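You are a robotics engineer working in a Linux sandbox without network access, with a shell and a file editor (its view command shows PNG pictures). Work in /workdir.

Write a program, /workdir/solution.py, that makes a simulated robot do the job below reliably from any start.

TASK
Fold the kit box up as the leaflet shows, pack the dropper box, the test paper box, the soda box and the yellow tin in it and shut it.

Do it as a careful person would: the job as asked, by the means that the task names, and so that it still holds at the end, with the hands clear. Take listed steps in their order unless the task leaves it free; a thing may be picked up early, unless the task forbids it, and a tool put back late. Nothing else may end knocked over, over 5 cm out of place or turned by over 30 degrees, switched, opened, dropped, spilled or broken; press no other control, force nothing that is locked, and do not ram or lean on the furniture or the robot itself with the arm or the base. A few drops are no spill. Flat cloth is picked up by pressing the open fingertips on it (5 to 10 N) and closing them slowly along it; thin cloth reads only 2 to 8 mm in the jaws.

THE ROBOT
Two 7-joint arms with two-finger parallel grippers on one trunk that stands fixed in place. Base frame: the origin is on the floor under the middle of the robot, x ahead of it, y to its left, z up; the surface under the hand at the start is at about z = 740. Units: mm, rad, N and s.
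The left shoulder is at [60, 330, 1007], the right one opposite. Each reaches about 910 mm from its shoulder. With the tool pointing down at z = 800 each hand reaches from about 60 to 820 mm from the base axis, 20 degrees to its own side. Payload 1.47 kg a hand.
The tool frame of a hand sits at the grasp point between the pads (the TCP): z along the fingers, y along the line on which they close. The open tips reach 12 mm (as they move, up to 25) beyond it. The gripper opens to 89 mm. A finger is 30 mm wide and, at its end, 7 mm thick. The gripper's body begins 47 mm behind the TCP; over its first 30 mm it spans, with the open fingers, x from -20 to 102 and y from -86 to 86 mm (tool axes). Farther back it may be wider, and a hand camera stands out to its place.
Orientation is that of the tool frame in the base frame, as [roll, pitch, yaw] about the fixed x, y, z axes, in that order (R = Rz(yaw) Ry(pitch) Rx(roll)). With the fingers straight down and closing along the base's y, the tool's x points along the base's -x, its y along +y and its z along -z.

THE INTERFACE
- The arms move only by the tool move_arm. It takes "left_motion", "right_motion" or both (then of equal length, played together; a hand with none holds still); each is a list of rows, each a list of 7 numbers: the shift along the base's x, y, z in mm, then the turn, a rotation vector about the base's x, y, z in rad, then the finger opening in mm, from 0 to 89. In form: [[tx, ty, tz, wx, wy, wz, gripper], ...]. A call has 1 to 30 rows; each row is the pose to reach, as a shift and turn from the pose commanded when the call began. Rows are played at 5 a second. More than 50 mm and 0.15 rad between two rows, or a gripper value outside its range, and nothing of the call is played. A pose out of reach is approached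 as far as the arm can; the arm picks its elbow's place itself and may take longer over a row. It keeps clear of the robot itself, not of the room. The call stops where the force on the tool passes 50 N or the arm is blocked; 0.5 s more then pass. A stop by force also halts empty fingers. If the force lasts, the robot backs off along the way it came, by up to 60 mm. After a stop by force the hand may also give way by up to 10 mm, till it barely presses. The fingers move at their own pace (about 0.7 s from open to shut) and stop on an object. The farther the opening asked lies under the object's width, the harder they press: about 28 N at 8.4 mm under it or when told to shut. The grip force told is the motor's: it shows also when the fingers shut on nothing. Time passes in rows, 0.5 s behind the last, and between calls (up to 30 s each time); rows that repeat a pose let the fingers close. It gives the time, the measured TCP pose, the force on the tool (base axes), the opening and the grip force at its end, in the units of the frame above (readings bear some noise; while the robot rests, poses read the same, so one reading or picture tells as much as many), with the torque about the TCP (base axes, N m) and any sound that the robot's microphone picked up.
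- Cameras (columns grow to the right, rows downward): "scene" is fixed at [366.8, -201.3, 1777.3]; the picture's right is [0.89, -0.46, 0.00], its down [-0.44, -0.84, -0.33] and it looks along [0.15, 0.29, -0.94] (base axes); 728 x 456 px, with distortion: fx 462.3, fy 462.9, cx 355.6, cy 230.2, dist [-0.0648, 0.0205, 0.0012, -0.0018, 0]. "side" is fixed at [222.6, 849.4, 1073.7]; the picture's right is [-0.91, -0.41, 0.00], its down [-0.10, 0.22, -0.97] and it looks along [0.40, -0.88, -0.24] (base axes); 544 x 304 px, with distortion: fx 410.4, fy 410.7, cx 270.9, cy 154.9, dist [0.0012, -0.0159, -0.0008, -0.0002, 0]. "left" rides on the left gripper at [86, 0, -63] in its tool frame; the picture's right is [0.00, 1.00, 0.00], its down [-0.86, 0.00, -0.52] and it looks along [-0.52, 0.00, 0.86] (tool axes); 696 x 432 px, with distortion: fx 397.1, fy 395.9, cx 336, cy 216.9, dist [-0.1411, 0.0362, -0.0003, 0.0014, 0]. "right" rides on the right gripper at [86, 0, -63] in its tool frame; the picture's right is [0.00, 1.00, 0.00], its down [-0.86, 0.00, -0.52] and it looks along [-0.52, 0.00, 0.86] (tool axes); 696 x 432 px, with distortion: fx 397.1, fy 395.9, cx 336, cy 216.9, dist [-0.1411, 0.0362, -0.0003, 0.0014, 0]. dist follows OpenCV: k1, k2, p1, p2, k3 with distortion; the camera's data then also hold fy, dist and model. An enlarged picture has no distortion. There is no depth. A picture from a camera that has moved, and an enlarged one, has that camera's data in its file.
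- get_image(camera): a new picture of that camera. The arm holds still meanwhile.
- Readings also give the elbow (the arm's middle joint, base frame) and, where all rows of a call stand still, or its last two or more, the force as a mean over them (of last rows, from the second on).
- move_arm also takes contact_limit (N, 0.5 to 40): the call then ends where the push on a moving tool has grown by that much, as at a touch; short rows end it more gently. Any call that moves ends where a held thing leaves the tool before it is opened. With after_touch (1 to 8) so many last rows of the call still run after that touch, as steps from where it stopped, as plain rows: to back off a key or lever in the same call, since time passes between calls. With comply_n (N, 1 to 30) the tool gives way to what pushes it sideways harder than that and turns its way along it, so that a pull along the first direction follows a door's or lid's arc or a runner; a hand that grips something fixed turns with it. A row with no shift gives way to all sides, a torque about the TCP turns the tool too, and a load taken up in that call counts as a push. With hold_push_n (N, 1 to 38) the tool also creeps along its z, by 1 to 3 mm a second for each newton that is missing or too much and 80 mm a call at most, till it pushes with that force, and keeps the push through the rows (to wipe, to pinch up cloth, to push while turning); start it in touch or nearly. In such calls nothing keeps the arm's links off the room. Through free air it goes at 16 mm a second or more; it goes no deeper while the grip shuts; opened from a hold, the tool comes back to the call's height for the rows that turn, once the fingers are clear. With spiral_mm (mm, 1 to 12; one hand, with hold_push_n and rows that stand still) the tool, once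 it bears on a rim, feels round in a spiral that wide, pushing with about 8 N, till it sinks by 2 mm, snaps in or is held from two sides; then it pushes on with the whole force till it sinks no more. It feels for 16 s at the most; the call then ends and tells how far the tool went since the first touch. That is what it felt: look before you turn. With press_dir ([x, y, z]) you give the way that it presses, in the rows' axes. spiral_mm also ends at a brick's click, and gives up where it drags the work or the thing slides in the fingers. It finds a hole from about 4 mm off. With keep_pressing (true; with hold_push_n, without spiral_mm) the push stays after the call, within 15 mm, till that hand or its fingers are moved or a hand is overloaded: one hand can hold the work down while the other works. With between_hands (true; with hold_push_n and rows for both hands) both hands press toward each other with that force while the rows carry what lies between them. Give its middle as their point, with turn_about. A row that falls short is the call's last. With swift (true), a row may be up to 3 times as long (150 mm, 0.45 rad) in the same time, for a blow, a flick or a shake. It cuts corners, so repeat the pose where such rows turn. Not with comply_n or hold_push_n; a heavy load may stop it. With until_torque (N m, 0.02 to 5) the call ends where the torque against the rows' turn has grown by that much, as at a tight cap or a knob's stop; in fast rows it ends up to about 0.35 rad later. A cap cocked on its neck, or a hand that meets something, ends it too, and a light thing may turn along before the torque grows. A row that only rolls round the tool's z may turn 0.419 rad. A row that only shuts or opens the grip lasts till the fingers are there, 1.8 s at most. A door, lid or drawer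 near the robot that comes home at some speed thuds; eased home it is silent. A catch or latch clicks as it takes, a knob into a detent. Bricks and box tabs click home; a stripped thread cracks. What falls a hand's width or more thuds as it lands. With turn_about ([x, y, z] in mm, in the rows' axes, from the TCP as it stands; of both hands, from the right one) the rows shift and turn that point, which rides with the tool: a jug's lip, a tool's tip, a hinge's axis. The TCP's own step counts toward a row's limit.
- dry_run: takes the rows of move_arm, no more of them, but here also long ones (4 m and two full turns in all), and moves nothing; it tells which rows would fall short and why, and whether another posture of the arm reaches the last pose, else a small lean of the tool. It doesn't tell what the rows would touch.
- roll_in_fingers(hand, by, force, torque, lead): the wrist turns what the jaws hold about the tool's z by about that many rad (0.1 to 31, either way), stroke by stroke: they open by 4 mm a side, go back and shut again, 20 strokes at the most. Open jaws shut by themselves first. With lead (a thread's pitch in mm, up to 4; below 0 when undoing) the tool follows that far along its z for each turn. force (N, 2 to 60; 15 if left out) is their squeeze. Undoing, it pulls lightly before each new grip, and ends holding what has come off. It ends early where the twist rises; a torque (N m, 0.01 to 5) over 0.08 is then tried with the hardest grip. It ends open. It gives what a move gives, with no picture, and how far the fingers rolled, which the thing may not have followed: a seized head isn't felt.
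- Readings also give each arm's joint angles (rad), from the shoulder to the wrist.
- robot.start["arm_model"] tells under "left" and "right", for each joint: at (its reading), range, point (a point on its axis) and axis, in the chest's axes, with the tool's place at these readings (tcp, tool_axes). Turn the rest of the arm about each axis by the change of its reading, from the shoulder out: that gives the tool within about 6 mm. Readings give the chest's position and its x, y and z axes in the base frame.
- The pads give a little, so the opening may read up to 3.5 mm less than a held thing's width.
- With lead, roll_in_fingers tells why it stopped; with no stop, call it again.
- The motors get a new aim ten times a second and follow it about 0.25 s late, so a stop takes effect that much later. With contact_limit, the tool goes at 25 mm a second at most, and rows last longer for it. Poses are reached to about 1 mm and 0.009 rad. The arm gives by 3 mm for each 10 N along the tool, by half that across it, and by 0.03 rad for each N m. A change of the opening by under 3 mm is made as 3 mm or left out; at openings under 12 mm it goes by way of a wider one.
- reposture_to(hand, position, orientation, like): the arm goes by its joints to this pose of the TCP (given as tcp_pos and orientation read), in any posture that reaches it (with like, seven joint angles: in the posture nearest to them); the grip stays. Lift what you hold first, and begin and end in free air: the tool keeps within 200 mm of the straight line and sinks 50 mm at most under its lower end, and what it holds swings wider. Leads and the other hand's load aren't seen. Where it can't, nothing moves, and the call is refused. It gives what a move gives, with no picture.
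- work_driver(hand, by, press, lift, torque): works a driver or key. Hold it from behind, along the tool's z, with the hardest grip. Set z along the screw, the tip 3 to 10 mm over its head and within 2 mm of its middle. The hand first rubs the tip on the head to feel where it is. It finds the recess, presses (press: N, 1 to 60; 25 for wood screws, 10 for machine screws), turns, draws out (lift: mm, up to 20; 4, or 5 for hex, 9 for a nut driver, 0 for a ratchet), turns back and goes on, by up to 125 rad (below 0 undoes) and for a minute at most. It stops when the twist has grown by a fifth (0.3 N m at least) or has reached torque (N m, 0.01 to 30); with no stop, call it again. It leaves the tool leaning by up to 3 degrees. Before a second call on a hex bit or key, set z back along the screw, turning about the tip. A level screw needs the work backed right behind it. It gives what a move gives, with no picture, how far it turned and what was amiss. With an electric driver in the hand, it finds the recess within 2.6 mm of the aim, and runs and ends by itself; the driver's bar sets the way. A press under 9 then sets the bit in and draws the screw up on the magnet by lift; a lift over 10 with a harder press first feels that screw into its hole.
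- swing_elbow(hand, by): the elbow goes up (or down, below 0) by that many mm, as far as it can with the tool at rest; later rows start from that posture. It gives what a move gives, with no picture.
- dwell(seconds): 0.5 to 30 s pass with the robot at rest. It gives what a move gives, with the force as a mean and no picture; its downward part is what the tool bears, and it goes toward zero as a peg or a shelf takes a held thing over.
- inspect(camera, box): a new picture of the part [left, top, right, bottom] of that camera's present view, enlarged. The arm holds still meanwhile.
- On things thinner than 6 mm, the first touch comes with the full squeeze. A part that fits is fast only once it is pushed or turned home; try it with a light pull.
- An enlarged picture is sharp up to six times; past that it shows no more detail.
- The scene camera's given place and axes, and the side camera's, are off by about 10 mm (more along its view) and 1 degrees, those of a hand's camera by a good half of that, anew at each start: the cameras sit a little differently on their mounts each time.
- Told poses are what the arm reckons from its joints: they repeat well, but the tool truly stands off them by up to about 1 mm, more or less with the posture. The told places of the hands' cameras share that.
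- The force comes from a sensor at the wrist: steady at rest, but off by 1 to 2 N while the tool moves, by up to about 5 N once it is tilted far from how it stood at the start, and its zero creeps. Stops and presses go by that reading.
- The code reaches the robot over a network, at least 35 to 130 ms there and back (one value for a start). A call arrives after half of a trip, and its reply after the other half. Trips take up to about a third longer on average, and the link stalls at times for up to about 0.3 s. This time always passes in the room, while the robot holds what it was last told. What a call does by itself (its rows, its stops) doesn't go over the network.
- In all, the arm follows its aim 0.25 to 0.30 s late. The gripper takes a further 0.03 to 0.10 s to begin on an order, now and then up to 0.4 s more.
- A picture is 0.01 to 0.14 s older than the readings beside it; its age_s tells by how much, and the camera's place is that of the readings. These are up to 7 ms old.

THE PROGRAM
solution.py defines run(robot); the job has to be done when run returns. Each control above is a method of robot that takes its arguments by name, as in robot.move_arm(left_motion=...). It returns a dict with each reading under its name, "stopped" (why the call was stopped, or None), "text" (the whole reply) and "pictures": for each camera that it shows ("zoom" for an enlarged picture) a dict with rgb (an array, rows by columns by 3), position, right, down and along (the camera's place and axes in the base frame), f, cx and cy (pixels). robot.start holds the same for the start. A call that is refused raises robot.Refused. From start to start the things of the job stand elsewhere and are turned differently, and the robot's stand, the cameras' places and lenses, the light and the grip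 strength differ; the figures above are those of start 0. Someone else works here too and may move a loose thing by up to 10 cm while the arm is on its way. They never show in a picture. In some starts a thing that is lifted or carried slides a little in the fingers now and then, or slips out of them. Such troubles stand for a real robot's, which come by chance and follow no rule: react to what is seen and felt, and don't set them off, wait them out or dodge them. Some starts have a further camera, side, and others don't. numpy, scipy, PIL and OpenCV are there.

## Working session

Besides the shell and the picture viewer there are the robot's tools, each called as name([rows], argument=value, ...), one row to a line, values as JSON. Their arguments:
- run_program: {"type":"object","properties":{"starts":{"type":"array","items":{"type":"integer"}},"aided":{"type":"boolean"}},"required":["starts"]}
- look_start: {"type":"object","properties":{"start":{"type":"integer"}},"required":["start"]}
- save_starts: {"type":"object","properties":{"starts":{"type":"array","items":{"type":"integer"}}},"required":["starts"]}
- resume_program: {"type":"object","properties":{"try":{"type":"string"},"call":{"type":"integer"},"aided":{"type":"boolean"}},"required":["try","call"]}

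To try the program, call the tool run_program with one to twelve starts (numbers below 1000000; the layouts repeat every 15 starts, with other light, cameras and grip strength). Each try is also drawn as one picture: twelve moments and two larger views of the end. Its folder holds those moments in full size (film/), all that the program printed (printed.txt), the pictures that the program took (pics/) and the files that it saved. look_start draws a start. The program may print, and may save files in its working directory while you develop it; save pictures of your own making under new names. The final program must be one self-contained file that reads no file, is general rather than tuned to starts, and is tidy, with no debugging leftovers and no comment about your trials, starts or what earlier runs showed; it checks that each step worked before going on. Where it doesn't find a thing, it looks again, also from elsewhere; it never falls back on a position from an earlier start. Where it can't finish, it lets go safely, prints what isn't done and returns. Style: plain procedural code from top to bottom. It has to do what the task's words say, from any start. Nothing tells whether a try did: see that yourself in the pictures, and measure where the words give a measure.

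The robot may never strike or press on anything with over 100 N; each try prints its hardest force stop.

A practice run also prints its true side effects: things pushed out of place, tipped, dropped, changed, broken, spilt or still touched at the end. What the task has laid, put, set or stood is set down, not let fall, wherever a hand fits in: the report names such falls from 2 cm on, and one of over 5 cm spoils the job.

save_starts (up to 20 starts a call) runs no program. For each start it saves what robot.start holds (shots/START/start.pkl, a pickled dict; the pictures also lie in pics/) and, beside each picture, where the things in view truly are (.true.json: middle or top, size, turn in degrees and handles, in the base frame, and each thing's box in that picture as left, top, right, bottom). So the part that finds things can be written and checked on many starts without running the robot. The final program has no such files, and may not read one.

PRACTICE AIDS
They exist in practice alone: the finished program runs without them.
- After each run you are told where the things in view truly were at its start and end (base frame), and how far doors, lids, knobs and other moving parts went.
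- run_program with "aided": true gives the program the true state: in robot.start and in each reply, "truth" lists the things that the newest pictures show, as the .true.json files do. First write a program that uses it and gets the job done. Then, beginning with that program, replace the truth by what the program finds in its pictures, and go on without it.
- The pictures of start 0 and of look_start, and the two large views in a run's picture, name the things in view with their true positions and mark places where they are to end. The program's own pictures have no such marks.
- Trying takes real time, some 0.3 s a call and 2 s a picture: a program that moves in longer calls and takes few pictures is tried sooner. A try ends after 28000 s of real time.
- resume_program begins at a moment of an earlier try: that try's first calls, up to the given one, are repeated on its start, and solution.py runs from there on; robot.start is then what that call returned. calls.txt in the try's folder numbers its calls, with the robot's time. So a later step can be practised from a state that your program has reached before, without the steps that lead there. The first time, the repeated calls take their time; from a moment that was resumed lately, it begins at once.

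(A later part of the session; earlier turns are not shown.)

run_program(starts=[1,2,3,4,7,9,12,13], aided=true)

```text
start 1: the program ran to its end; ended at 1097 s after 541 calls; force stops 0; side effects: none; picture: runs/040_start1/film.png
truly, at the start (base frame, mm): kit box middle [567.0, 30.0, 741.0], turned -21.0 degrees; dropper box middle [487.0, -230.0, 750.0], turned 58.0 degrees; kit box inside top [568.0, 32.0, 743.0], turned -21.0 degrees; test paper box middle [530.0, 385.0, 749.0], turned -45.0 degrees; soda box middle [735.0, -245.0, 750.0], turned 71.0 degrees; yellow tin middle [731.0, 426.0, 749.0], turned 12.0 degrees; kit box left front ear middle [428.0, -36.0, 741.0], turned to -0.0 degrees (shut 90.0, open 0.0); kit box inner wall middle [507.0, -124.0, 741.0], turned to 0.0 degrees (shut 90.0, open 0.0); kit box wall top middle [517.0, -98.0, 741.0], turned to -0.0 degrees (shut 90.0, open 0.0); kit box front wall middle [527.0, -73.0, 741.0], turned to -0.0 degrees (shut 90.0, open 0.0); kit box left back ear middle [509.0, 171.0, 741.0], turned to 0.0 degrees (shut 90.0, open 0.0); kit box left side middle [469.0, 69.0, 741.0], turned to 0.0 degrees (shut 90.0, open 0.0); kit box left lid wing middle [558.0, 269.0, 741.0], turned to 0.0 degrees (shut 90.0, open 0.0); kit box right front ear middle [624.0, -113.0, 741.0], turned to -0.0 degrees (shut 90.0, open 0.0); kit box back wall middle [608.0, 133.0, 741.0], turned to -0.0 degrees (shut 90.0, open 0.0); kit box lid middle [646.0, 231.0, 741.0], turned to 0.0 degrees (shut 90.0, open 0.0)
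truly, at the end (base frame, mm): kit box middle [516.0, -78.0, 741.0], turned 1.0 degrees; dropper box middle [491.0, -43.0, 753.0], turned 1.0 degrees; kit box inside top [516.0, -77.0, 743.0], turned 1.0 degrees; test paper box middle [485.0, -100.0, 752.0], turned 1.0 degrees; soda box middle [551.0, -101.0, 753.0], turned 1.0 degrees; yellow tin middle [561.0, -40.0, 752.0], turned 11.0 degrees; silica gel tin middle [495.0, -461.0, 746.0], turned -90.0 degrees; kit box lid flap middle [513.0, 173.0, 893.0], turned to 50.4 degrees (shut 90.0, open 0.0); small crucible middle [510.0, -541.0, 754.0], turned -90.0 degrees; crucible shelf middle [610.0, -461.0, 754.0], turned -20.0 degrees; clothes peg middle [495.0, 606.0, 745.0], turned -70.0 degrees; small crucible middle [510.0, -611.0, 754.0], turned -90.0 degrees; kit box wall top middle [518.0, -162.0, 789.0], turned to 91.6 degrees (shut 90.0, open 0.0); peg pot middle [610.0, 591.0, 760.0], turned -90.0 degrees; kit box left front ear middle [465.0, -162.0, 766.0], turned to 89.6 degrees (shut 90.0, open 0.0); kit box front wall middle [518.0, -165.0, 766.0], turned to 89.4 degrees (shut 90.0, open 0.0)
truly, parts that move: kit box left front ear turns from 90 (shut) to 0 (open) degrees: -0 at the start, -3.4 to 147 on the way, 89.6 at the end; kit box inner wall turns from 90 (shut) to 0 (open) degrees: 0 at the start, -0.4 to 108.5 on the way, 87.6 at the end; kit box wall top turns from 90 (shut) to 0 (open) degrees: -0 at the start, -0 to 98 on the way, 91.6 at the end; kit box front wall turns from 90 (shut) to 0 (open) degrees: -0 at the start, -0.1 to 90.6 on the way, 89.4 at the end; kit box left back ear turns from 90 (shut) to 0 (open) degrees: 0 at the start, -3.4 to 145.3 on the way, 85.3 at the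 end; kit box left side turns from 90 (shut) to 0 (open) degrees: 0 at the start, -0.1 to 136.1 on the way, 89.4 at the end; kit box left lid wing turns from 90 (shut) to 0 (open) degrees: 0 at the start, 0 to 151.2 on the way, 89.2 at the end; kit box right front ear turns from 90 (shut) to 0 (open) degrees: -0 at the start, -2.4 to 147.6 on the way, 89.6 at the end
   #393 MISREAD [ 0.  -9.7  0.1]
   #489 MISREAD [ 0.4  0.6 -0.2] back wa=89/39 lid=88/-99
shutting the lid: the box is not seen where it was
   #502 MISREAD [ 0.4 -1.  -0.1] back wa=94/-99 lid=84/-0
shutting the lid: the box is not seen where it was
   #515 MISREAD [ 0.3 -0.9 -0.2] back wa=94/-99 lid=84/-0
shutting the lid: the box is not seen where it was
   #528 MISREAD [ 0.4 -1.2 -0.2] back wa=94/-99 lid=84/-0
shutting the lid: the box is not seen where it was
Not done: shutting the lid did not work.

start 2: the program ran to its end; ended at 1095 s after 544 calls; force stops 0; side effects: none; picture: runs/040_start2/film.png
truly, at the start (base frame, mm): kit box middle [500.0, 9.0, 741.0], turned 153.0 degrees; dropper box middle [622.0, -401.0, 750.0], turned -53.0 degrees; kit box inside top [499.0, 8.0, 743.0], turned 153.0 degrees; test paper box middle [538.0, 276.0, 749.0], turned 130.0 degrees; soda box middle [670.0, -293.0, 750.0], turned 52.0 degrees; yellow tin middle [722.0, 227.0, 749.0], turned -89.0 degrees; kit box right front ear middle [456.0, 157.0, 741.0], turned to -0.0 degrees (shut 90.0, open 0.0); kit box right side middle [405.0, 57.0, 741.0], turned to 0.0 degrees (shut 90.0, open 0.0); kit box front wall middle [550.0, 108.0, 741.0], turned to -0.0 degrees (shut 90.0, open 0.0); kit box wall top middle [562.0, 133.0, 741.0], turned to -0.0 degrees (shut 90.0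, open 0.0); kit box lid middle [403.0, -184.0, 741.0], turned to -0.0 degrees (shut 90.0, open 0.0); kit box inner wall middle [574.0, 157.0, 741.0], turned to -0.0 degrees (shut 90.0, open 0.0); kit box left lid wing middle [486.0, -230.0, 741.0], turned to 0.0 degrees (shut 90.0, open 0.0); kit box lid flap middle [357.0, -274.0, 741.0], turned to 0.0 degrees (shut 90.0, open 0.0); kit box back wall middle [450.0, -90.0, 741.0], turned to -0.0 degrees (shut 90.0, open 0.0); kit box right lid wing middle [316.0, -144.0, 741.0], turned to 0.0 degrees (shut 90.0, open 0.0)
truly, at the end (base frame, mm): kit box middle [467.0, 24.0, 741.0], turned -178.0 degrees; dropper box middle [444.0, -15.0, 753.0], turned -178.0 degrees; kit box inside top [467.0, 23.0, 743.0], turned -178.0 degrees; test paper box middle [435.0, 43.0, 752.0], turned -178.0 degrees; soda box middle [503.0, 42.0, 753.0], turned 0.0 degrees; yellow tin middle [513.0, -17.0, 752.0], turned -87.0 degrees; kit box lid flap middle [474.0, -226.0, 895.0], turned to 49.9 degrees (shut 90.0, open 0.0); clothes peg middle [445.0, 456.0, 745.0], turned -70.0 degrees; peg pot middle [560.0, 441.0, 760.0], turned -90.0 degrees; kit box right lid wing middle [394.0, -155.0, 840.0], turned to 89.4 degrees (shut 90.0, open 0.0); kit box lid middle [472.0, -163.0, 824.0], turned to -0.3 degrees (shut 90.0, open 0.0); silica gel tin middle [445.0, -611.0, 746.0], turned -90.0 degrees; kit box left lid wing middle [548.0, -151.0, 840.0], turned to 91.9 degrees (shut 90.0, open 0.0); crucible shelf middle [560.0, -611.0, 754.0], turned -20.0 degrees; kit box wall top middle [465.0, 108.0, 789.0], turned to 91.3 degrees (shut 90.0, open 0.0); kit box front wall middle [465.0, 111.0, 766.0], turned to 89.4 degrees (shut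 90.0, open 0.0)
truly, parts that move: kit box right front ear turns from 90 (shut) to 0 (open) degrees: -0 at the start, -5.2 to 149.9 on the way, 89.6 at the end; kit box right side turns from 90 (shut) to 0 (open) degrees: 0 at the start, 0 to 137 on the way, 89.4 at the end; kit box front wall turns from 90 (shut) to 0 (open) degrees: -0 at the start, -0.1 to 90.8 on the way, 89.4 at the end; kit box wall top turns from 90 (shut) to 0 (open) degrees: -0 at the start, -0.1 to 97.9 on the way, 91.3 at the end; kit box lid turns from 90 (shut) to 0 (open) degrees: -0 at the start, -0.3 to 12.2 on the way, -0.3 at the end; kit box inner wall turns from 90 (shut) to 0 (open) degrees: -0 at the start, -0.5 to 107.6 on the way, 87.8 at the end; kit box left lid wing turns from 90 (shut) to 0 (open) degrees: 0 at the start, 0 to 156.2 on the way, 91.9 at the end; kit box lid flap turns from 90 (shut) to 0 (open) degrees: 0 at the start, -0.1 to 163 on the way, 49.9 at the end
   #492 MISREAD [ 1.2 -1.9 -0.2] back wa=92/40 lid=88/-99
shutting the lid: the box is not seen where it was
   #505 MISREAD [-0.7 -1.1 -0. ] back wa=82/-99 lid=96/-0
shutting the lid: the box is not seen where it was
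   #518 MISREAD [-0.6 -0.6  0. ] back wa=82/-99 lid=96/-0
shutting the lid: the box is not seen where it was
   #531 MISREAD [-0.6 -0.6  0. ] back wa=82/-99 lid=96/-0
shutting the lid: the box is not seen where it was
Not done: shutting the lid did not work.

start 3: the program ran to its end; ended at 1442 s after 1252 calls; force stops 0; side effects: none; picture: runs/040_start3/film.png
truly, at the start (base frame, mm): kit box middle [546.0, -1.0, 741.0], turned 17.0 degrees; dropper box middle [813.0, -287.0, 750.0], turned 89.0 degrees; kit box inside top [545.0, 0.0, 743.0], turned 17.0 degrees; test paper box middle [657.0, 230.0, 749.0], turned 116.0 degrees; soda box middle [547.0, -315.0, 750.0], turned 31.0 degrees; yellow tin middle [630.0, 339.0, 749.0], turned -72.0 degrees; kit box left lid wing middle [391.0, 181.0, 741.0], turned to 0.0 degrees (shut 90.0, open 0.0); kit box lid middle [483.0, 206.0, 741.0], turned to -0.0 degrees (shut 90.0, open 0.0); kit box lid flap middle [454.0, 302.0, 741.0], turned to 0.0 degrees (shut 90.0, open 0.0); kit box left back ear middle [413.0, 73.0, 741.0], turned to 0.0 degrees (shut 90.0, open 0.0); kit box back wall middle [514.0, 105.0, 741.0], turned to -0.0 degrees (shut 90.0, open 0.0); kit box right lid wing middle [573.0, 236.0, 741.0], turned to 0.0 degrees (shut 90.0, open 0.0); kit box left front ear middle [477.0, -140.0, 741.0], turned to -0.0 degrees (shut 90.0, open 0.0); kit box right back ear middle [615.0, 135.0, 741.0], turned to 0.0 degrees (shut 90.0, open 0.0); kit box left side middle [445.0, -32.0, 741.0], turned to 0.0 degrees (shut 90.0, open 0.0); kit box inner wall middle [594.0, -159.0, 741.0], turned to 0.0 degrees (shut 90.0, open 0.0)
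truly, at the end (base frame, mm): kit box middle [505.0, -87.0, 741.0], turned 0.0 degrees; dropper box middle [478.0, -47.0, 753.0], turned -1.0 degrees; kit box inside top [505.0, -85.0, 743.0], turned 0.0 degrees; test paper box middle [680.0, 251.0, 749.0], turned 88.0 degrees; soda box middle [547.0, -315.0, 750.0], turned 31.0 degrees; yellow tin middle [695.0, 189.0, 763.0], turned -153.0 degrees; silica gel tin middle [495.0, -511.0, 746.0], turned -90.0 degrees; kit box lid flap middle [504.0, 192.0, 857.0], turned to 51.1 degrees (shut 90.0, open 0.0); clothes peg middle [495.0, 556.0, 745.0], turned -70.0 degrees; crucible shelf middle [610.0, -511.0, 754.0], turned -20.0 degrees; peg pot middle [610.0, 541.0, 760.0], turned -90.0 degrees; kit box wall top middle [505.0, -170.0, 789.0], turned to 92.2 degrees (shut 90.0, open 0.0); kit box front wall middle [505.0, -174.0, 766.0], turned to 89.4 degrees (shut 90.0, open 0.0); kit box inner wall middle [505.0, -166.0, 766.0], turned to 86.9 degrees (shut 90.0, open 0.0); kit box left lid wing middle [427.0, 109.0, 819.0], turned to 88.7 degrees (shut 90.0, open 0.0); kit box lid middle [504.0, 115.0, 801.0], turned to -2.2 degrees (shut 90.0, open 0.0)
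truly, parts that move: kit box left lid wing turns from 90 (shut) to 0 (open) degrees: 0 at the start, -0.1 to 150.5 on the way, 88.7 at the end; kit box lid turns from 90 (shut) to 0 (open) degrees: -0 at the start, -2.2 to 12.4 on the way, -2.2 at the end; kit box lid flap turns from 90 (shut) to 0 (open) degrees: 0 at the start, -0.1 to 160.5 on the way, 51.1 at the end; kit box left back ear turns from 90 (shut) to 0 (open) degrees: 0 at the start, -2.1 to 144.6 on the way, 84.9 at the end; kit box back wall turns from 90 (shut) to 0 (open) degrees: -0 at the start, -0.2 to 90.5 on the way, 28.8 at the end; kit box right lid wing turns from 90 (shut) to 0 (open) degrees: 0 at the start, 0 to 152.9 on the way, 88.8 at the end; kit box left front ear turns from 90 (shut) to 0 (open) degrees: -0 at the start, -2.2 to 147 on the way, 89.6 at the end; kit box right back ear turns from 90 (shut) to 0 (open) degrees: 0 at the start, -2.5 to 144.7 on the way, 84.8 at the end
   #380 heard: thud
   #380 stopped: stopped in row 8 (right hand): the held thing left the tool; the commanded pose is now the l[-72.4 486.  249.3] F[-0.1 -0.2  0.5] r[ 90.4 -65.3 239.7] F[0.7 0.2 0.4]
packing the dropper box: stopped in row 8 (right hand): the held thing left the tool; the commanded pose is now the measured one
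   #424 heard: thud
   #424 stopped: stopped in row 7 (left hand): the held thing left the tool; the commanded pose is now the  l[ 78.7 203.2 239.4] F[-0.1  0.5  0.5] r[ -69.6 -354.1  250.1] F[0.5 0.2 0.7]
packing the yellow tin: stopped in row 7 (left hand): the held thing left the tool; the commanded pose is now the measured one
packing the yellow tin: the yellow tin can't be made out
packing the yellow tin: the yellow tin can't be made out
packing the yellow tin: the yellow tin can't be made out
packing the yellow tin: the yellow tin can't be made out
Not done: packing the yellow tin did not work.

start 4: the program ran to its end; ended at 954 s after 495 calls; force stops 1, the hardest at 50 N; side effects: none; picture: runs/040_start4/film.png
truly, at the start (base frame, mm): kit box middle [606.0, 70.0, 741.0], turned 174.0 degrees; dropper box middle [648.0, -390.0, 750.0], turned 141.0 degrees; kit box inside top [606.0, 68.0, 743.0], turned 174.0 degrees; test paper box middle [811.0, 211.0, 749.0], turned -107.0 degrees; soda box middle [786.0, -47.0, 750.0], turned 138.0 degrees; yellow tin middle [492.0, 278.0, 749.0], turned -19.0 degrees; kit box right lid wing middle [486.0, -138.0, 741.0], turned to 0.0 degrees (shut 90.0, open 0.0); kit box right back ear middle [489.0, -28.0, 741.0], turned to 0.0 degrees (shut 90.0, open 0.0); kit box lid middle [582.0, -145.0, 741.0], turned to 0.0 degrees (shut 90.0, open 0.0); kit box lid flap middle [571.0, -246.0, 741.0], turned to 0.0 degrees (shut 90.0, open 0.0); kit box right front ear middle [513.0, 193.0, 741.0], turned to -0.0 degrees (shut 90.0, open 0.0); kit box back wall middle [593.0, -40.0, 741.0], turned to -0.0 degrees (shut 90.0, open 0.0); kit box right side middle [501.0, 81.0, 741.0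], turned to 0.0 degrees (shut 90.0, open 0.0); kit box left lid wing middle [676.0, -159.0, 741.0], turned to 0.0 degrees (shut 90.0, open 0.0); kit box wall top middle [621.0, 207.0, 741.0], turned to -0.0 degrees (shut 90.0, open 0.0); kit box front wall middle [618.0, 180.0, 741.0], turned to -0.0 degrees (shut 90.0, open 0.0)
truly, at the end (base frame, mm): kit box middle [569.0, 89.0, 741.0], turned -180.0 degrees; dropper box middle [543.0, 54.0, 753.0], turned 0.0 degrees; kit box inside top [569.0, 87.0, 743.0], turned -180.0 degrees; test paper box middle [529.0, 110.0, 752.0], turned -179.0 degrees; soda box middle [603.0, 108.0, 753.0], turned -179.0 degrees; yellow tin middle [611.0, 52.0, 752.0], turned -26.0 degrees; clothes peg middle [545.0, 456.0, 745.0], turned -70.0 degrees; kit box lid flap middle [571.0, -163.0, 893.0], turned to 49.9 degrees (shut 90.0, open 0.0); peg pot middle [660.0, 441.0, 760.0], turned -90.0 degrees; silica gel tin middle [545.0, -611.0, 746.0], turned -90.0 degrees; kit box wall top middle [568.0, 172.0, 789.0], turned to 92.9 degrees (shut 90.0, open 0.0); kit box right front ear middle [516.0, 172.0, 766.0], turned to 89.6 degrees (shut 90.0, open 0.0); kit box front wall middle [568.0, 176.0, 766.0], turned to 89.4 degrees (shut 90.0, open 0.0); kit box inner wall middle [568.0, 168.0, 765.0], turned to 86.3 degrees (shut 90.0, open 0.0); kit box right lid wing middle [493.0, -90.0, 839.0], turned to 88.3 degrees (shut 90.0, open 0.0); small crucible middle [560.0, -691.0, 754.0], turned -90.0 degrees
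truly, parts that move: kit box right lid wing turns from 90 (shut) to 0 (open) degrees: 0 at the start, 0 to 149.5 on the way, 88.3 at the end; kit box right back ear turns from 90 (shut) to 0 (open) degrees: 0 at the start, -3.1 to 146 on the way, 85.7 at the end; kit box lid turns from 90 (shut) to 0 (open) degrees: 0 at the start, -0.5 to 12.1 on the way, -0.5 at the end; kit box lid flap turns from 90 (shut) to 0 (open) degrees: 0 at the start, -0.1 to 162.9 on the way, 49.9 at the end; kit box right front ear turns from 90 (shut) to 0 (open) degrees: -0 at the start, -3.1 to 148.2 on the way, 89.6 at the end; kit box back wall turns from 90 (shut) to 0 (open) degrees: -0 at the start, -0.2 to 39.1 on the way, 39 at the end; kit box right side turns from 90 (shut) to 0 (open) degrees: 0 at the start, 0 to 136 on the way, 89.5 at the end; kit box left lid wing turns from 90 (shut) to 0 (open) degrees: 0 at the start, 0 to 154.1 on the way, 90.7 at the end
   #115 stopped: stopped in row 4 (left hand): the force on the tool passed its limit at 50 N (the readings l[  2.8 -35.4   9.2] F[ 0.2 -0.7  0.6] r[  2.3 268.8 129.7] F[ 0.3 -0.2  0.3]
folding a back ear: stopped in row 4 (left hand): the force on the tool passed its limit at 50 N (the readings are from after the stop); the commanded pose is now the measured one
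   #239 stopped: stopped in row 5 (left hand): the held thing left the tool; the commanded pose is now the  l[  1.3 -77.7  18. ] F[ 2.3  0.2 -0.5] r[ 1.  35.4  9.3] F[ 0.4  1.2 27.3]
   #388 MISREAD [ 5.3  9.6 -0.2]
   #410 MISREAD [-0.1  8.   0.4]
The kit box is folded, packed and shut.

start 7: the program ran to its end; ended at 1169 s after 635 calls; force stops 0; side effects: none; picture: runs/040_start7/film.png
truly, at the start (base frame, mm): kit box middle [517.0, 14.0, 741.0], turned 151.0 degrees; dropper box middle [414.0, -420.0, 750.0], turned -123.0 degrees; kit box inside top [516.0, 12.0, 743.0], turned 151.0 degrees; test paper box middle [444.0, 376.0, 749.0], turned 136.0 degrees; soda box middle [505.0, -324.0, 750.0], turned -35.0 degrees; yellow tin middle [542.0, 292.0, 749.0], turned -56.0 degrees; kit box left lid wing middle [496.0, -225.0, 741.0], turned to 0.0 degrees (shut 90.0, open 0.0); kit box left back ear middle [557.0, -133.0, 741.0], turned to 0.0 degrees (shut 90.0, open 0.0); kit box lid middle [414.0, -176.0, 741.0], turned to -0.0 degrees (shut 90.0, open 0.0); kit box lid flap middle [365.0, -265.0, 741.0], turned to 0.0 degrees (shut 90.0, open 0.0); kit box right front ear middle [478.0, 163.0, 741.0], turned to -0.0 degrees (shut 90.0, open 0.0); kit box back wall middle [464.0, -83.0, 741.0], turned to -0.0 degrees (shut 90.0, open 0.0); kit box right side middle [424.0, 64.0, 741.0], turned to 0.0 degrees (shut 90.0, open 0.0); kit box left side middle [610.0, -37.0, 741.0], turned to 0.0 degrees (shut 90.0, open 0.0); crucible shelf middle [560.0, -561.0, 754.0], turned -20.0 degrees; kit box front wall middle [570.0, 111.0, 741.0], turned to -0.0 degrees (shut 90.0, open 0.0)
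truly, at the end (base frame, mm): kit box middle [465.0, 54.0, 741.0], turned -179.0 degrees; dropper box middle [439.0, 19.0, 753.0], turned -179.0 degrees; kit box inside top [465.0, 53.0, 743.0], turned -179.0 degrees; test paper box middle [431.0, 76.0, 752.0], turned -179.0 degrees; soda box middle [501.0, 76.0, 753.0], turned -179.0 degrees; yellow tin middle [509.0, 16.0, 752.0], turned -55.0 degrees; kit box lid flap middle [470.0, -207.0, 882.0], turned to 50.2 degrees (shut 90.0, open 0.0); clothes peg middle [445.0, 506.0, 745.0], turned -70.0 degrees; peg pot middle [560.0, 491.0, 760.0], turned -90.0 degrees; silica gel tin middle [445.0, -561.0, 746.0], turned -90.0 degrees; crucible shelf middle [560.0, -561.0, 754.0], turned -20.0 degrees; small crucible middle [460.0, -641.0, 754.0], turned -90.0 degrees; kit box right lid wing middle [391.0, -132.0, 833.0], turned to 87.8 degrees (shut 90.0, open 0.0); kit box lid middle [468.0, -138.0, 816.0], turned to -1.1 degrees (shut 90.0, open 0.0); kit box left lid wing middle [545.0, -129.0, 833.0], turned to 89.9 degrees (shut 90.0, open 0.0); kit box wall top middle [464.0, 138.0, 789.0], turned to 91.3 degrees (shut 90.0, open 0.0)
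truly, parts that move: kit box left lid wing turns from 90 (shut) to 0 (open) degrees: 0 at the start, 0 to 152.7 on the way, 89.9 at the end; kit box left back ear turns from 90 (shut) to 0 (open) degrees: 0 at the start, -1.9 to 145.2 on the way, 85.1 at the end; kit box lid turns from 90 (shut) to 0 (open) degrees: -0 at the start, -1.1 to 11.7 on the way, -1.1 at the end; kit box lid flap turns from 90 (shut) to 0 (open) degrees: 0 at the start, -0.1 to 161.7 on the way, 50.2 at the end; kit box right front ear turns from 90 (shut) to 0 (open) degrees: -0 at the start, -4.4 to 147.5 on the way, 89.6 at the end; kit box back wall turns from 90 (shut) to 0 (open) degrees: -0 at the start, -0.2 to 39.1 on the way, 35.8 at the end; kit box right side turns from 90 (shut) to 0 (open) degrees: 0 at the start, -0.1 to 136.7 on the way, 89.4 at the end; kit box left side turns from 90 (shut) to 0 (open) degrees: 0 at the start, 0 to 135.3 on the way, 89.4 at the end
   #289 stopped: stopped in row 12 (left hand): the held thing left the tool; the commanded pose is now the l[  0.3 -71.6  47.6] F[ 0.6 -1.3  1.6] r[ 1.  34.4  9. ] F[-0.4  0.4 27.4]
   #465 MISREAD [ 4.6 -3.1 -1.1]
packing the soda box: the soda box is not in the jaws
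   #583 MISREAD [-0.  -1.2 -0.3] back wa=81/36 lid=96/-99
shutting the lid: the box is not seen where it was
   #596 MISREAD [-0.2 -1.3 -0.2] back wa=80/-99 lid=96/-1
shutting the lid: the box is not seen where it was
   #609 MISREAD [-0.3 -1.2 -0.2] back wa=80/-99 lid=96/-1
shutting the lid: the box is not seen where it was
   #622 MISREAD [-0.3 -1.2 -0.3] back wa=80/-99 lid=96/-1
shutting the lid: the box is not seen where it was
Not done: shutting the lid did not work.

start 9: the program ran to its end; ended at 1015 s after 528 calls; force stops 0; side effects: none; picture: runs/040_start9/film.png
truly, at the start (base frame, mm): kit box middle [634.0, -110.0, 741.0], turned 23.0 degrees; dropper box middle [526.0, -351.0, 750.0], turned 16.0 degrees; kit box inside top [633.0, -108.0, 743.0], turned 23.0 degrees; test paper box middle [513.0, 282.0, 749.0], turned -94.0 degrees; soda box middle [625.0, -375.0, 750.0], turned 28.0 degrees; yellow tin middle [603.0, 304.0, 749.0], turned -110.0 degrees; kit box left lid wing middle [459.0, 53.0, 741.0], turned to 0.0 degrees (shut 90.0, open 0.0); kit box lid middle [548.0, 89.0, 741.0], turned to -0.0 degrees (shut 90.0, open 0.0); kit box lid flap middle [508.0, 181.0, 741.0], turned to 0.0 degrees (shut 90.0, open 0.0); kit box left back ear middle [493.0, -51.0, 741.0], turned to 0.0 degrees (shut 90.0, open 0.0); kit box back wall middle [590.0, -8.0, 741.0], turned to -0.0 degrees (shut 90.0, open 0.0); kit box right lid wing middle [634.0, 129.0, 741.0], turned to 0.0 degrees (shut 90.0, open 0.0); kit box right back ear middle [687.0, 33.0, 741.0], turned to 0.0 degrees (shut 90.0, open 0.0); kit box left side middle [537.0, -152.0, 741.0], turned to 0.0 degrees (shut 90.0, open 0.0); kit box left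 front ear middle [582.0, -255.0, 741.0], turned to -0.0 degrees (shut 90.0, open 0.0); kit box front wall middle [678.0, -211.0, 741.0], turned to -0.0 degrees (shut 90.0, open 0.0)
truly, at the end (base frame, mm): kit box middle [564.0, -86.0, 741.0], turned -1.0 degrees; dropper box middle [540.0, -51.0, 753.0], turned 0.0 degrees; kit box inside top [564.0, -85.0, 743.0], turned -1.0 degrees; test paper box middle [531.0, -109.0, 752.0], turned 0.0 degrees; soda box middle [600.0, -110.0, 753.0], turned -1.0 degrees; yellow tin middle [611.0, -50.0, 752.0], turned -111.0 degrees; clothes peg middle [545.0, 506.0, 745.0], turned -70.0 degrees; kit box lid flap middle [568.0, 172.0, 885.0], turned to 49.7 degrees (shut 90.0, open 0.0); silica gel tin middle [545.0, -561.0, 746.0], turned -90.0 degrees; peg pot middle [660.0, 491.0, 760.0], turned -90.0 degrees; kit box wall top middle [563.0, -170.0, 790.0], turned to 83.8 degrees (shut 90.0, open 0.0); small crucible middle [560.0, -641.0, 754.0], turned -90.0 degrees; kit box front wall middle [563.0, -173.0, 766.0], turned to 89.4 degrees (shut 90.0, open 0.0); kit box left lid wing middle [490.0, 97.0, 835.0], turned to 89.0 degrees (shut 90.0, open 0.0); kit box inner wall middle [563.0, -166.0, 767.0], turned to 95.3 degrees (shut 90.0, open 0.0); crucible shelf middle [660.0, -561.0, 754.0], turned -20.0 degrees
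truly, parts that move: kit box left lid wing turns from 90 (shut) to 0 (open) degrees: 0 at the start, 0 to 150.9 on the way, 89 at the end; kit box lid turns from 90 (shut) to 0 (open) degrees: -0 at the start, -1 to 11.3 on the way, -1 at the end; kit box lid flap turns from 90 (shut) to 0 (open) degrees: 0 at the start, -0.1 to 162 on the way, 49.7 at the end; kit box left back ear turns from 90 (shut) to 0 (open) degrees: 0 at the start, -3.9 to 145.4 on the way, 85.2 at the end; kit box back wall turns from 90 (shut) to 0 (open) degrees: -0 at the start, -0.2 to 90.5 on the way, 36.8 at the end; kit box right lid wing turns from 90 (shut) to 0 (open) degrees: 0 at the start, 0 to 155.1 on the way, 91.1 at the end; kit box right back ear turns from 90 (shut) to 0 (open) degrees: 0 at the start, -1.1 to 144.9 on the way, 85.1 at the end; kit box left side turns from 90 (shut) to 0 (open) degrees: 0 at the start, 0 to 136.4 on the way, 88.9 at the end
   #476 MISREAD [ 2.1 -1.7  0.1] back wa=89/37 lid=92/-99
shutting the lid: the box is not seen where it was
   #489 MISREAD [ 0.1 -1.8  0.3] back wa=94/-99 lid=84/-1
shutting the lid: the box is not seen where it was
   #502 MISREAD [0.  0.6 0.5] back wa=90/-99 lid=88/-1
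shutting the lid: the box is not seen where it was
   #515 MISREAD [ 0.3 -1.   0.4] back wa=94/-99 lid=84/-1
shutting the lid: the box is not seen where it was
Not done: shutting the lid did not work.

start 12: the program ran to its end; ended at 1228 s after 603 calls; force stops 1, the hardest at 50 N; side effects: none; picture: runs/040_start12/film.png
truly, at the start (base frame, mm): kit box middle [600.0, 23.0, 741.0], turned 19.0 degrees; dropper box middle [656.0, -242.0, 750.0], turned 168.0 degrees; kit box inside top [600.0, 24.0, 743.0], turned 19.0 degrees; test paper box middle [609.0, 367.0, 749.0], turned -87.0 degrees; soda box middle [738.0, -269.0, 750.0], turned -97.0 degrees; yellow tin middle [766.0, 243.0, 749.0], turned -81.0 degrees; small crucible middle [560.0, -641.0, 754.0], turned -90.0 degrees; small crucible middle [560.0, -711.0, 754.0], turned -90.0 degrees; silica gel tin middle [545.0, -561.0, 746.0], turned -90.0 degrees; kit box left lid wing middle [439.0, 200.0, 741.0], turned to 0.0 degrees (shut 90.0, open 0.0); kit box lid middle [531.0, 227.0, 741.0], turned to -0.0 degrees (shut 90.0, open 0.0); kit box left back ear middle [465.0, 93.0, 741.0], turned to 0.0 degrees (shut 90.0, open 0.0); kit box lid flap middle [499.0, 323.0, 741.0], turned to 0.0 degrees (shut 90.0, open 0.0); kit box back wall middle [565.0, 128.0, 741.0], turned to -0.0 degrees (shut 90.0, open 0.0); desiccator bowl middle [710.0, -701.0, 770.0], turned -90.0 degrees; crucible shelf middle [660.0, -561.0, 754.0], turned -20.0 degrees
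truly, at the end (base frame, mm): kit box middle [575.0, -76.0, 741.0], turned 1.0 degrees; dropper box middle [549.0, -41.0, 753.0], turned -179.0 degrees; kit box inside top [575.0, -74.0, 743.0], turned 1.0 degrees; test paper box middle [542.0, -97.0, 752.0], turned 1.0 degrees; soda box middle [611.0, -98.0, 753.0], turned -180.0 degrees; yellow tin middle [618.0, -37.0, 752.0], turned -80.0 degrees; clothes peg middle [545.0, 506.0, 745.0], turned -70.0 degrees; kit box lid flap middle [571.0, 174.0, 895.0], turned to 49.8 degrees (shut 90.0, open 0.0); silica gel tin middle [545.0, -561.0, 746.0], turned -90.0 degrees; peg pot middle [660.0, 491.0, 760.0], turned -90.0 degrees; small crucible middle [560.0, -641.0, 754.0], turned -90.0 degrees; kit box left front ear middle [524.0, -160.0, 766.0], turned to 89.6 degrees (shut 90.0, open 0.0); kit box left lid wing middle [495.0, 100.0, 840.0], turned to 89.2 degrees (shut 90.0, open 0.0); kit box wall top middle [576.0, -159.0, 789.0], turned to 91.1 degrees (shut 90.0, open 0.0); crucible shelf middle [660.0, -561.0, 754.0], turned -20.0 degrees; kit box front wall middle [576.0, -163.0, 766.0], turned to 89.4 degrees (shut 90.0, open 0.0)
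truly, parts that move: kit box left lid wing turns from 90 (shut) to 0 (open) degrees: 0 at the start, 0 to 151.2 on the way, 89.2 at the end; kit box lid turns from 90 (shut) to 0 (open) degrees: -0 at the start, -0.3 to 12.1 on the way, -0.3 at the end; kit box left back ear turns from 90 (shut) to 0 (open) degrees: 0 at the start, -4.6 to 149.1 on the way, 87.9 at the end; kit box lid flap turns from 90 (shut) to 0 (open) degrees: 0 at the start, -0.1 to 161.1 on the way, 49.8 at the end; kit box back wall turns from 90 (shut) to 0 (open) degrees: -0 at the start, -0.2 to 40.3 on the way, 39.6 at the end; kit box left front ear turns from 90 (shut) to 0 (open) degrees: -0 at the start, -4.7 to 150.5 on the way, 89.6 at the end; kit box right lid wing turns from 90 (shut) to 0 (open) degrees: 0 at the start, 0 to 153.7 on the way, 90.4 at the end; kit box inner wall turns from 90 (shut) to 0 (open) degrees: 0 at the start, -0.4 to 110.6 on the way, 88 at the end
   #239 stopped: stopped in row 1 (left hand): the force on the tool passed its limit at 50 N (the readings l[ 2.2 37.1  9.4] F[-0.7 -0.   2.3] r[   1.6 -113.5   64. ] F[-0.3  0.1  0.6]
raising the front wall: stopped in row 1 (left hand): the force on the tool passed its limit at 50 N (the readings are from after the stop); the commanded pose is now the measured one
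   #454 MISREAD [  0.5 -10.4  -0.2]
   #551 MISREAD [-0.3 -0.   0. ] back wa=90/40 lid=88/-99
shutting the lid: the box is not seen where it was
   #564 MISREAD [-0.6  0.   0.2] back wa=90/-99 lid=88/-0
shutting the lid: the box is not seen where it was
   #577 MISREAD [-0.6 -0.4  0. ] back wa=88/-99 lid=88/-0
shutting the lid: the box is not seen where it was
   #590 MISREAD [-0.3 -0.1  0.1] back wa=89/-99 lid=88/-0
shutting the lid: the box is not seen where it was
Not done: shutting the lid did not work.

start 13: the program ran to its end; ended at 1116 s after 561 calls; force stops 0; side effects: none; picture: runs/040_start13/film.png
truly, at the start (base frame, mm): kit box middle [596.0, 74.0, 741.0], turned -167.0 degrees; dropper box middle [636.0, -329.0, 750.0], turned 43.0 degrees; kit box inside top [596.0, 73.0, 743.0], turned -167.0 degrees; test paper box middle [683.0, 359.0, 749.0], turned 41.0 degrees; soda box middle [745.0, -355.0, 750.0], turned -161.0 degrees; yellow tin middle [693.0, 281.0, 749.0], turned 84.0 degrees; kit box right lid wing middle [551.0, -161.0, 741.0], turned to 0.0 degrees (shut 90.0, open 0.0); kit box right back ear middle [517.0, -56.0, 741.0], turned to 0.0 degrees (shut 90.0, open 0.0); kit box lid middle [643.0, -137.0, 741.0], turned to 0.0 degrees (shut 90.0, open 0.0); kit box back wall middle [620.0, -34.0, 741.0], turned to -0.0 degrees (shut 90.0, open 0.0); kit box right side middle [493.0, 51.0, 741.0], turned to 0.0 degrees (shut 90.0, open 0.0); kit box right front ear middle [468.0, 161.0, 741.0], turned to -0.0 degrees (shut 90.0, open 0.0); kit box lid flap middle [665.0, -235.0, 741.0], turned to 0.0 degrees (shut 90.0, open 0.0); kit box inner wall middle [560.0, 235.0, 741.0], turned to 0.0 degrees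 (shut 90.0, open 0.0); kit box wall top middle [566.0, 209.0, 741.0], turned to -0.0 degrees (shut 90.0, open 0.0); kit box front wall middle [572.0, 182.0, 741.0], turned to -0.0 degrees (shut 90.0, open 0.0)
truly, at the end (base frame, mm): kit box middle [515.0, 77.0, 741.0], turned -179.0 degrees; dropper box middle [490.0, 41.0, 753.0], turned 1.0 degrees; kit box inside top [515.0, 75.0, 743.0], turned -179.0 degrees; test paper box middle [482.0, 97.0, 752.0], turned -179.0 degrees; soda box middle [550.0, 97.0, 753.0], turned -178.0 degrees; yellow tin middle [560.0, 37.0, 752.0], turned 87.0 degrees; clothes peg middle [495.0, 506.0, 745.0], turned -70.0 degrees; kit box lid flap middle [521.0, -177.0, 891.0], turned to 50.4 degrees (shut 90.0, open 0.0); silica gel tin middle [495.0, -561.0, 746.0], turned -90.0 degrees; peg pot middle [610.0, 491.0, 760.0], turned -90.0 degrees; small crucible middle [510.0, -641.0, 754.0], turned -90.0 degrees; crucible shelf middle [610.0, -561.0, 754.0], turned -20.0 degrees; kit box wall top middle [513.0, 160.0, 789.0], turned to 92.0 degrees (shut 90.0, open 0.0); kit box right lid wing middle [442.0, -105.0, 838.0], turned to 89.2 degrees (shut 90.0, open 0.0); kit box front wall middle [513.0, 164.0, 766.0], turned to 89.4 degrees (shut 90.0, open 0.0); kit box inner wall middle [513.0, 156.0, 766.0], turned to 87.2 degrees (shut 90.0, open 0.0)
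truly, parts that move: kit box right lid wing turns from 90 (shut) to 0 (open) degrees: 0 at the start, 0 to 151.1 on the way, 89.2 at the end; kit box right back ear turns from 90 (shut) to 0 (open) degrees: 0 at the start, -4 to 149.3 on the way, 87.8 at the end; kit box lid turns from 90 (shut) to 0 (open) degrees: 0 at the start, -0.6 to 12.3 on the way, -0.6 at the end; kit box back wall turns from 90 (shut) to 0 (open) degrees: -0 at the start, -0.2 to 90.5 on the way, 38.5 at the end; kit box right side turns from 90 (shut) to 0 (open) degrees: 0 at the start, -0.1 to 136.4 on the way, 89.4 at the end; kit box right front ear turns from 90 (shut) to 0 (open) degrees: -0 at the start, -4 to 146.5 on the way, 89.6 at the end; kit box lid flap turns from 90 (shut) to 0 (open) degrees: 0 at the start, -0.1 to 164.3 on the way, 50.4 at the end; kit box inner wall turns from 90 (shut) to 0 (open) degrees: 0 at the start, -0.4 to 109 on the way, 87.2 at the end
   #413 MISREAD [-0.9  7.6 -0.6]
   #509 MISREAD [ 0.  -1.2 -0.1] back wa=84/38 lid=93/-99
shutting the lid: the box is not seen where it was
   #522 MISREAD [-0.1 -1.4  0. ] back wa=84/-99 lid=93/-1
shutting the lid: the box is not seen where it was
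   #535 MISREAD [ 0. -1.  0.] back wa=80/-99 lid=97/-1
shutting the lid: the box is not seen where it was
   #548 MISREAD [-0.3 -0.6 -0.1] back wa=81/-99 lid=96/-1
shutting the lid: the box is not seen where it was
Not done: shutting the lid did not work.
```

```bash
cd /workdir/runs; grep -v SHORT 040_start1/log.txt | cut -c1-150 | sed -n '1,200p' | awk '!/closing|wiggle|down|seat/' | head -120
```

```text
== 1 #0 t=0 survey
   survey 0 0.6 0.97 [-2.8  2.1 10.8 -0.7 -0.9  0.6] [ 4.3  1.7  8.6  0.7 -0.5  0.2]
   survey 1 0.85 0.97 [-2.8  2.  10.8 -0.7 -0.9  0.6] [ 4.2  1.7  8.7  0.8 -0.5  0.2]
== 2 #6 t=12 bringing the blank into reach [511. -73. 360.]
   stock 631 [567.6  30.3 338.4] [567.   30.2 338.5]
   arrange [567.6  30.3 338.4] [511. -73. 360.]
   see dropper box right 58 0.91 [ 488.1 -228.4] err [1.1 1.6] 0
   grip dropper box 29.4 6.0 [0. 0.]
   park dropper box [  71.2  712.  -164.    45. ]
   put dropper box True [ 205.9 -127.6    9.4] 6.0 29.4
   stock 630 [567.8  30.4 338.4] [567.   30.2 338.5]
   arrange [567.8  30.4 338.4] [511. -73. 360.]
   stock 653 [513.  -63.    0.5] [512.3 -63.8 360.6]
   arrange [513.  -63.    0.5] [511. -73.  -0.]
   stock 644 [509.9 -76.9  -0. ] [509.5 -77.7   0.2]
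   arrange [509.9 -76.9  -0. ] [511. -73.  -0.]
== 3 #50 t=107 folding a side ('side', 1)
   #54 [510.2 -77.6  -0. ] sc633 1s | err [ 0.8  0.1 -0.2] 
   hold floor rear l[ 2.7 34.1  9.2] F[-7.9  5.9 28.1] w0.0
   #61 [512.2 -78.6  -0. ] sc627 2s side+=1 | err [ 0.7  0.8 -0.3] 
   lift 0.7 [44.5  0.8] [41.3 11.5] [35.3 23.4] [25.4 35.6] [ 9.8 -2.   3.8]
   further r[ 65.8 -36.9  47.6] F[ 8.3 -3.5  9.7] w54.1
   #73 lifted [508.1 -79.7  -1.3] side+=32
   over r[ 26.2 -34.3  29.2] F[ 3.  -0.7  5.1] w52.8
   #82 [509.2 -78.9  -1.5] sc554 2s side+=79 | err [0.7 0.7 0.1] side+=80
== 4 #82 t=171 folding a side ('side', -1)
   #86 [509.5 -78.9  -1.5] sc567 2s side-=0 | err [1.  0.7 0.1] 
   lift -3.5 [45.7 -5.4] [44.4  5.1] [39.3 15.2] [29.3 28.9] [-8.9 -1.9  2.5]
   further r[-66.7 -34.4  40.5] F[-4.2  1.1  0.9] w52.8
   #98 lifted [511.3 -78.4  -0.2] side-=34
   over r[-27.3 -33.9  32.1] F[-3.8  2.3  4.8] w52.8
   #107 [513.1 -77.9  -0.4] sc511 2s side-=79 | err [ 2.   0.3 -0.4] side-=80
== 5 #107 t=221 folding a back ear ('back ear', -1)
   #113 [510.5 -78.5  -0.1] sc617 2s | err [ 0.3 -0.3  0. ] 
   hold floor front r[  1.4 -34.5   9.1] F[-8.8 -2.  27.2] w0.0
   #120 [513.4 -78.5   0.4] sc470 1s back ea-=-1 | err [ 2.  -0.8  0.2] 
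   #128 [514.  -78.2   0.4] sc484 8s back ea-=86 | err [ 1.6 -0.7  0.1] side-=77 back ea-=85
== 6 #128 t=260 folding a back ear ('back ear', 1)
   #132 [513.4 -78.2   0.2] sc533 2s back ea+=-2 | err [ 0.9 -0.8 -0.1] 
   #140 [514.4 -78.5   0.2] sc564 2s back ea+=89 | err [ 1.  -1.3 -0. ] side+=75 back ea+=86
== 7 #140 t=290 folding a front ear ('front ear', -1)
   #146 [512.8 -77.6  -0.2] sc546 2s | err [ 1.3  0.4 -0. ] 
   hold floor rear l[ 2.5 33.7  9.5] F[-7.9  6.1 27.2] w0.0
   #153 [515.8 -79.6  -0.3] sc566 4s front e-=-1 | err [ 0.6  0.9 -0.2] 
   #161 [517.8 -80.2  -0.6] sc636 3s front e-=87 | err [ 1.7  0.8 -0.6] front e-=86
== 8 #161 t=330 folding a front ear ('front ear', 1)
   #165 [517.2 -80.6  -0.5] sc670 5s front e+=-1 | err [ 0.8  0.6 -0.3] 
   #173 [517.5 -80.9  -0.5] sc743 2s front e+=88 | err [ 0.9  0.5 -0.2] front e+=86
== 9 #173 t=358 raising the front wall
   #180 [517.1 -81.6  -0.4] sc1257 7s front w=1 wall to=0 | err [ 0.4 -0.2 -0.1] 
   lift 0.7 [47.3  0.7] [46.1 13.1] [42.1 25.7] [33.4 38.4] [-1.  -8.6  3.1]
   further r[  -0.  -129.6   50.4] F[-3.5 -7.9  9.1] w54.1
   #192 lifted [516.6 -80.5  -0.3] wall to=21
   over r[   0.4 -112.9   42.5] F[-0.7 -3.5  1.2] w52.8
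   pinch r[  -0.6 -135.    19.6] F[-0.6  2.3  1. ] w2.9
   #206 [517.8 -80.6  -0.5] sc1102 8s front w=42 wall to=17 | err [ 0.4  0.8 -0.2] front w=41 wall to=31
== 10 #206 t=424 locking the front wall
   #213 [517.8 -80.6  -0.4] sc1116 7s front w=42 wall to=17 | err [ 0.4  0.8 -0.1] 
   #217 rolled [517.4 -81.4  -0.3] front w=88 wall to=74 inner w=11 side+=84 front e+=107 side-=85 front e-=103
   #220 backed [517.4 -81.6  -0.3] wall to=82 inner w=8 side+=88 front e+=104 side-=88 front e-=100
   #245 [517.5 -82.2  -0.4] sc1302 10s front w=102 wall to=95 | err [ 0.1 -0.6 -0.1] wall to=77 inner w=101
   #251 [513.2 -79.2  -0.5] sc612 7s | err [ 0.4 -0.5 -0. ] 
   #254 heard: click, click
   hold front wall r[  0.9 -75.1  51.9] F[-5.9 -0.1 20.9] w0.0
== 11 #257 t=524 folding a wing ('wing', 1)
   #261 [513.2 -79.2  -0.5] sc649 2s | err [-0.1  0.2 -0.3] wall to=90 inner w=88
   hold lid r[  2.2 177.    9. ] F[-7.  -7.6 27.8] w0.0
   #268 [514.3 -77.2  -0.7] sc545 3s wing+=1 | err [-0.4  0.1 -0.3] 
   lift 1.2 [37.   1.1] [34.2 10. ] [14.4 14.2] [-16.9   5.3] [ 0.6  0.9 -0.3]
   further l[ 19.1 245.4  10.3] F[ 0.4  0.7 -0.6] w52.5
   #280 lifted [516.7 -77.5   0.8] 
   over l[ 24.4 245.2  17.5] F[0.4 0.3 0. ] w52.5
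   #289 [517.3 -77.5   1.1] sc527 3s wing+=1 | err [-0.1  0.1 -0.1] 
   lift 1.4 [37.   1.5] [34.7 10.5] [30.  20.7] [21.2 31. ] [10.3  1.9  3.5]
   further l[ 60.1 246.9  41.1] F[8.4 2.  8.1] w54.1
   #301 lifted [519.3 -76.9   2.2] wing+=33
   over l[ 23.9 244.2  17.4] F[ 1.7 -0.4  4.1] w52.5
   #310 [518.5 -76.8   1.9] sc457 2s wing+=91 | err [-1.   0.1 -0.3] wing+=91
== 12 #310 t=623 folding a wing ('wing', -1)
   #314 [518.5 -76.8   1.9] sc469 2s wing-=6 | err [-1.1  0.1 -0.3] 
   lift -3.6 [37.3 -5.7] [36.3  2.7] [31.6 11.3] [23.3 21.8] [-10.3   3.9   2.7]
   further l[-59.5 245.5  32.9] F[-4.8  0.9  0.8] w53.1
   #326 lifted [516.7 -77.9   0.6] wing-=34
   over l[-23.8 243.7  20.6] F[-2.6 -1.1  4.1] w52.8
   #335 [516.4 -78.1   0.4] sc548 2s wing-=90 | err [-0.1 -0.2 -0.2] wing-=89
== 13 #335 t=669 folding the flap
   #339 [517.  -78.1   0.5] sc568 2s flap=0 | err [ 0.7  0.2 -0.1] 
   lift 1.1 [37.7  1. ] [36.7  9.7] [32.4 20.3] [23.7 30.6] [-1.3 10.1  5.6]
   further l[  0.7 278.3  36.4] F[0.2 3.2 1.1] w51.8
   #351 lifted [516.4 -77.8   0.6] flap=38
   over l[  0.4 244.4  13.5] F[0.9 0.6 2.9] w51.5
   #360 [516.4 -79.4   0.4] sc629 2s flap=99 | err [-0.  -1.6 -0.2] flap=97
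== 14 #360 t=717 raising the back wall
   #366 [515.9 -80.3   0.5] sc694 2s | err [ 0.2 -1.9 -0.1] 
   hold front wall r[  1.1 -75.6  51.6] F[-5.8 -1.3 22.4] w0.0
   #373 [515.9 -79.3   0.6] sc622 2s back wa=0 | err [-0.5 -1.2 -0.3] 
   flap l[ -0.1 298.   22.2] F[ 1.8 -1.1 -0.1] w3.2
   up l[ -1.1  43.4 227.5] F[1.1 0.7 2.4] w3.2
   #378 up [515.6 -77.4   1.7] back wa=90 lid=12 flap=9
   #385 [515.9 -79.6   0.5] sc348 3s back wa=39 | err [-1.5 -3.  -0.6] back wa=39 lid=0 flap=50
== 15 #387 t=778 packing the dropper box
   #393 [516.2 -87.9   0.8] sc573 2s | err [ 0.  -9.7  0.1] 
   #393 MISREAD [ 0.  -9.7  0.1]
   see dropper box right 44 0.92 [ 711.6 -164.5] err [0.6 0.5] -1
   grip dropper box 29.4 6.0 [0. 0.]
   put dropper box True [-24.9  35.5   8.7] 6.0 29.4
   #411 [516.5 -78.2   0.6] sc678 1s | err [ 0.3  0.  -0.1] 
   see dropper box top 0 0.98 [490.9 -41.9] err [0.9 1.1] -1
== 16 #411 t=817 packing the yellow tin
   #415 [516.5 -78.2   0.6] sc672 2s | err [ 0.3  0.  -0.1] 
   see dropper box top 0 0.98 [490.9 -41.9] err [0.9 1.1] -1
   see yellow tin left 0 0.92 [731.9 426. ] err [0.9 0. ] -12
   grip yellow tin 45.1 5.0 [0. 0.]
   put yellow tin True [44.5 36.2  5.8] 5.0 45.1
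   #436 [516.5 -78.5   0.6] sc656 1s | err [ 0.3 -0.3 -0.1] 
   see dropper box top 0 0.98 [491.2 -42.1] err [0.2 0.9] -1
   see yellow tin top 0 0.96 [561.5 -39.4] err [0.5 0.6] -11
== 17 #436 t=864 packing the test paper box
   #440 [516.5 -78.5   0.6] sc657 1s | err [ 0.3 -0.3 -0.1] 
   see dropper box top 0 0.98 [491.2 -42.1] err [0.2 0.9] -1
```

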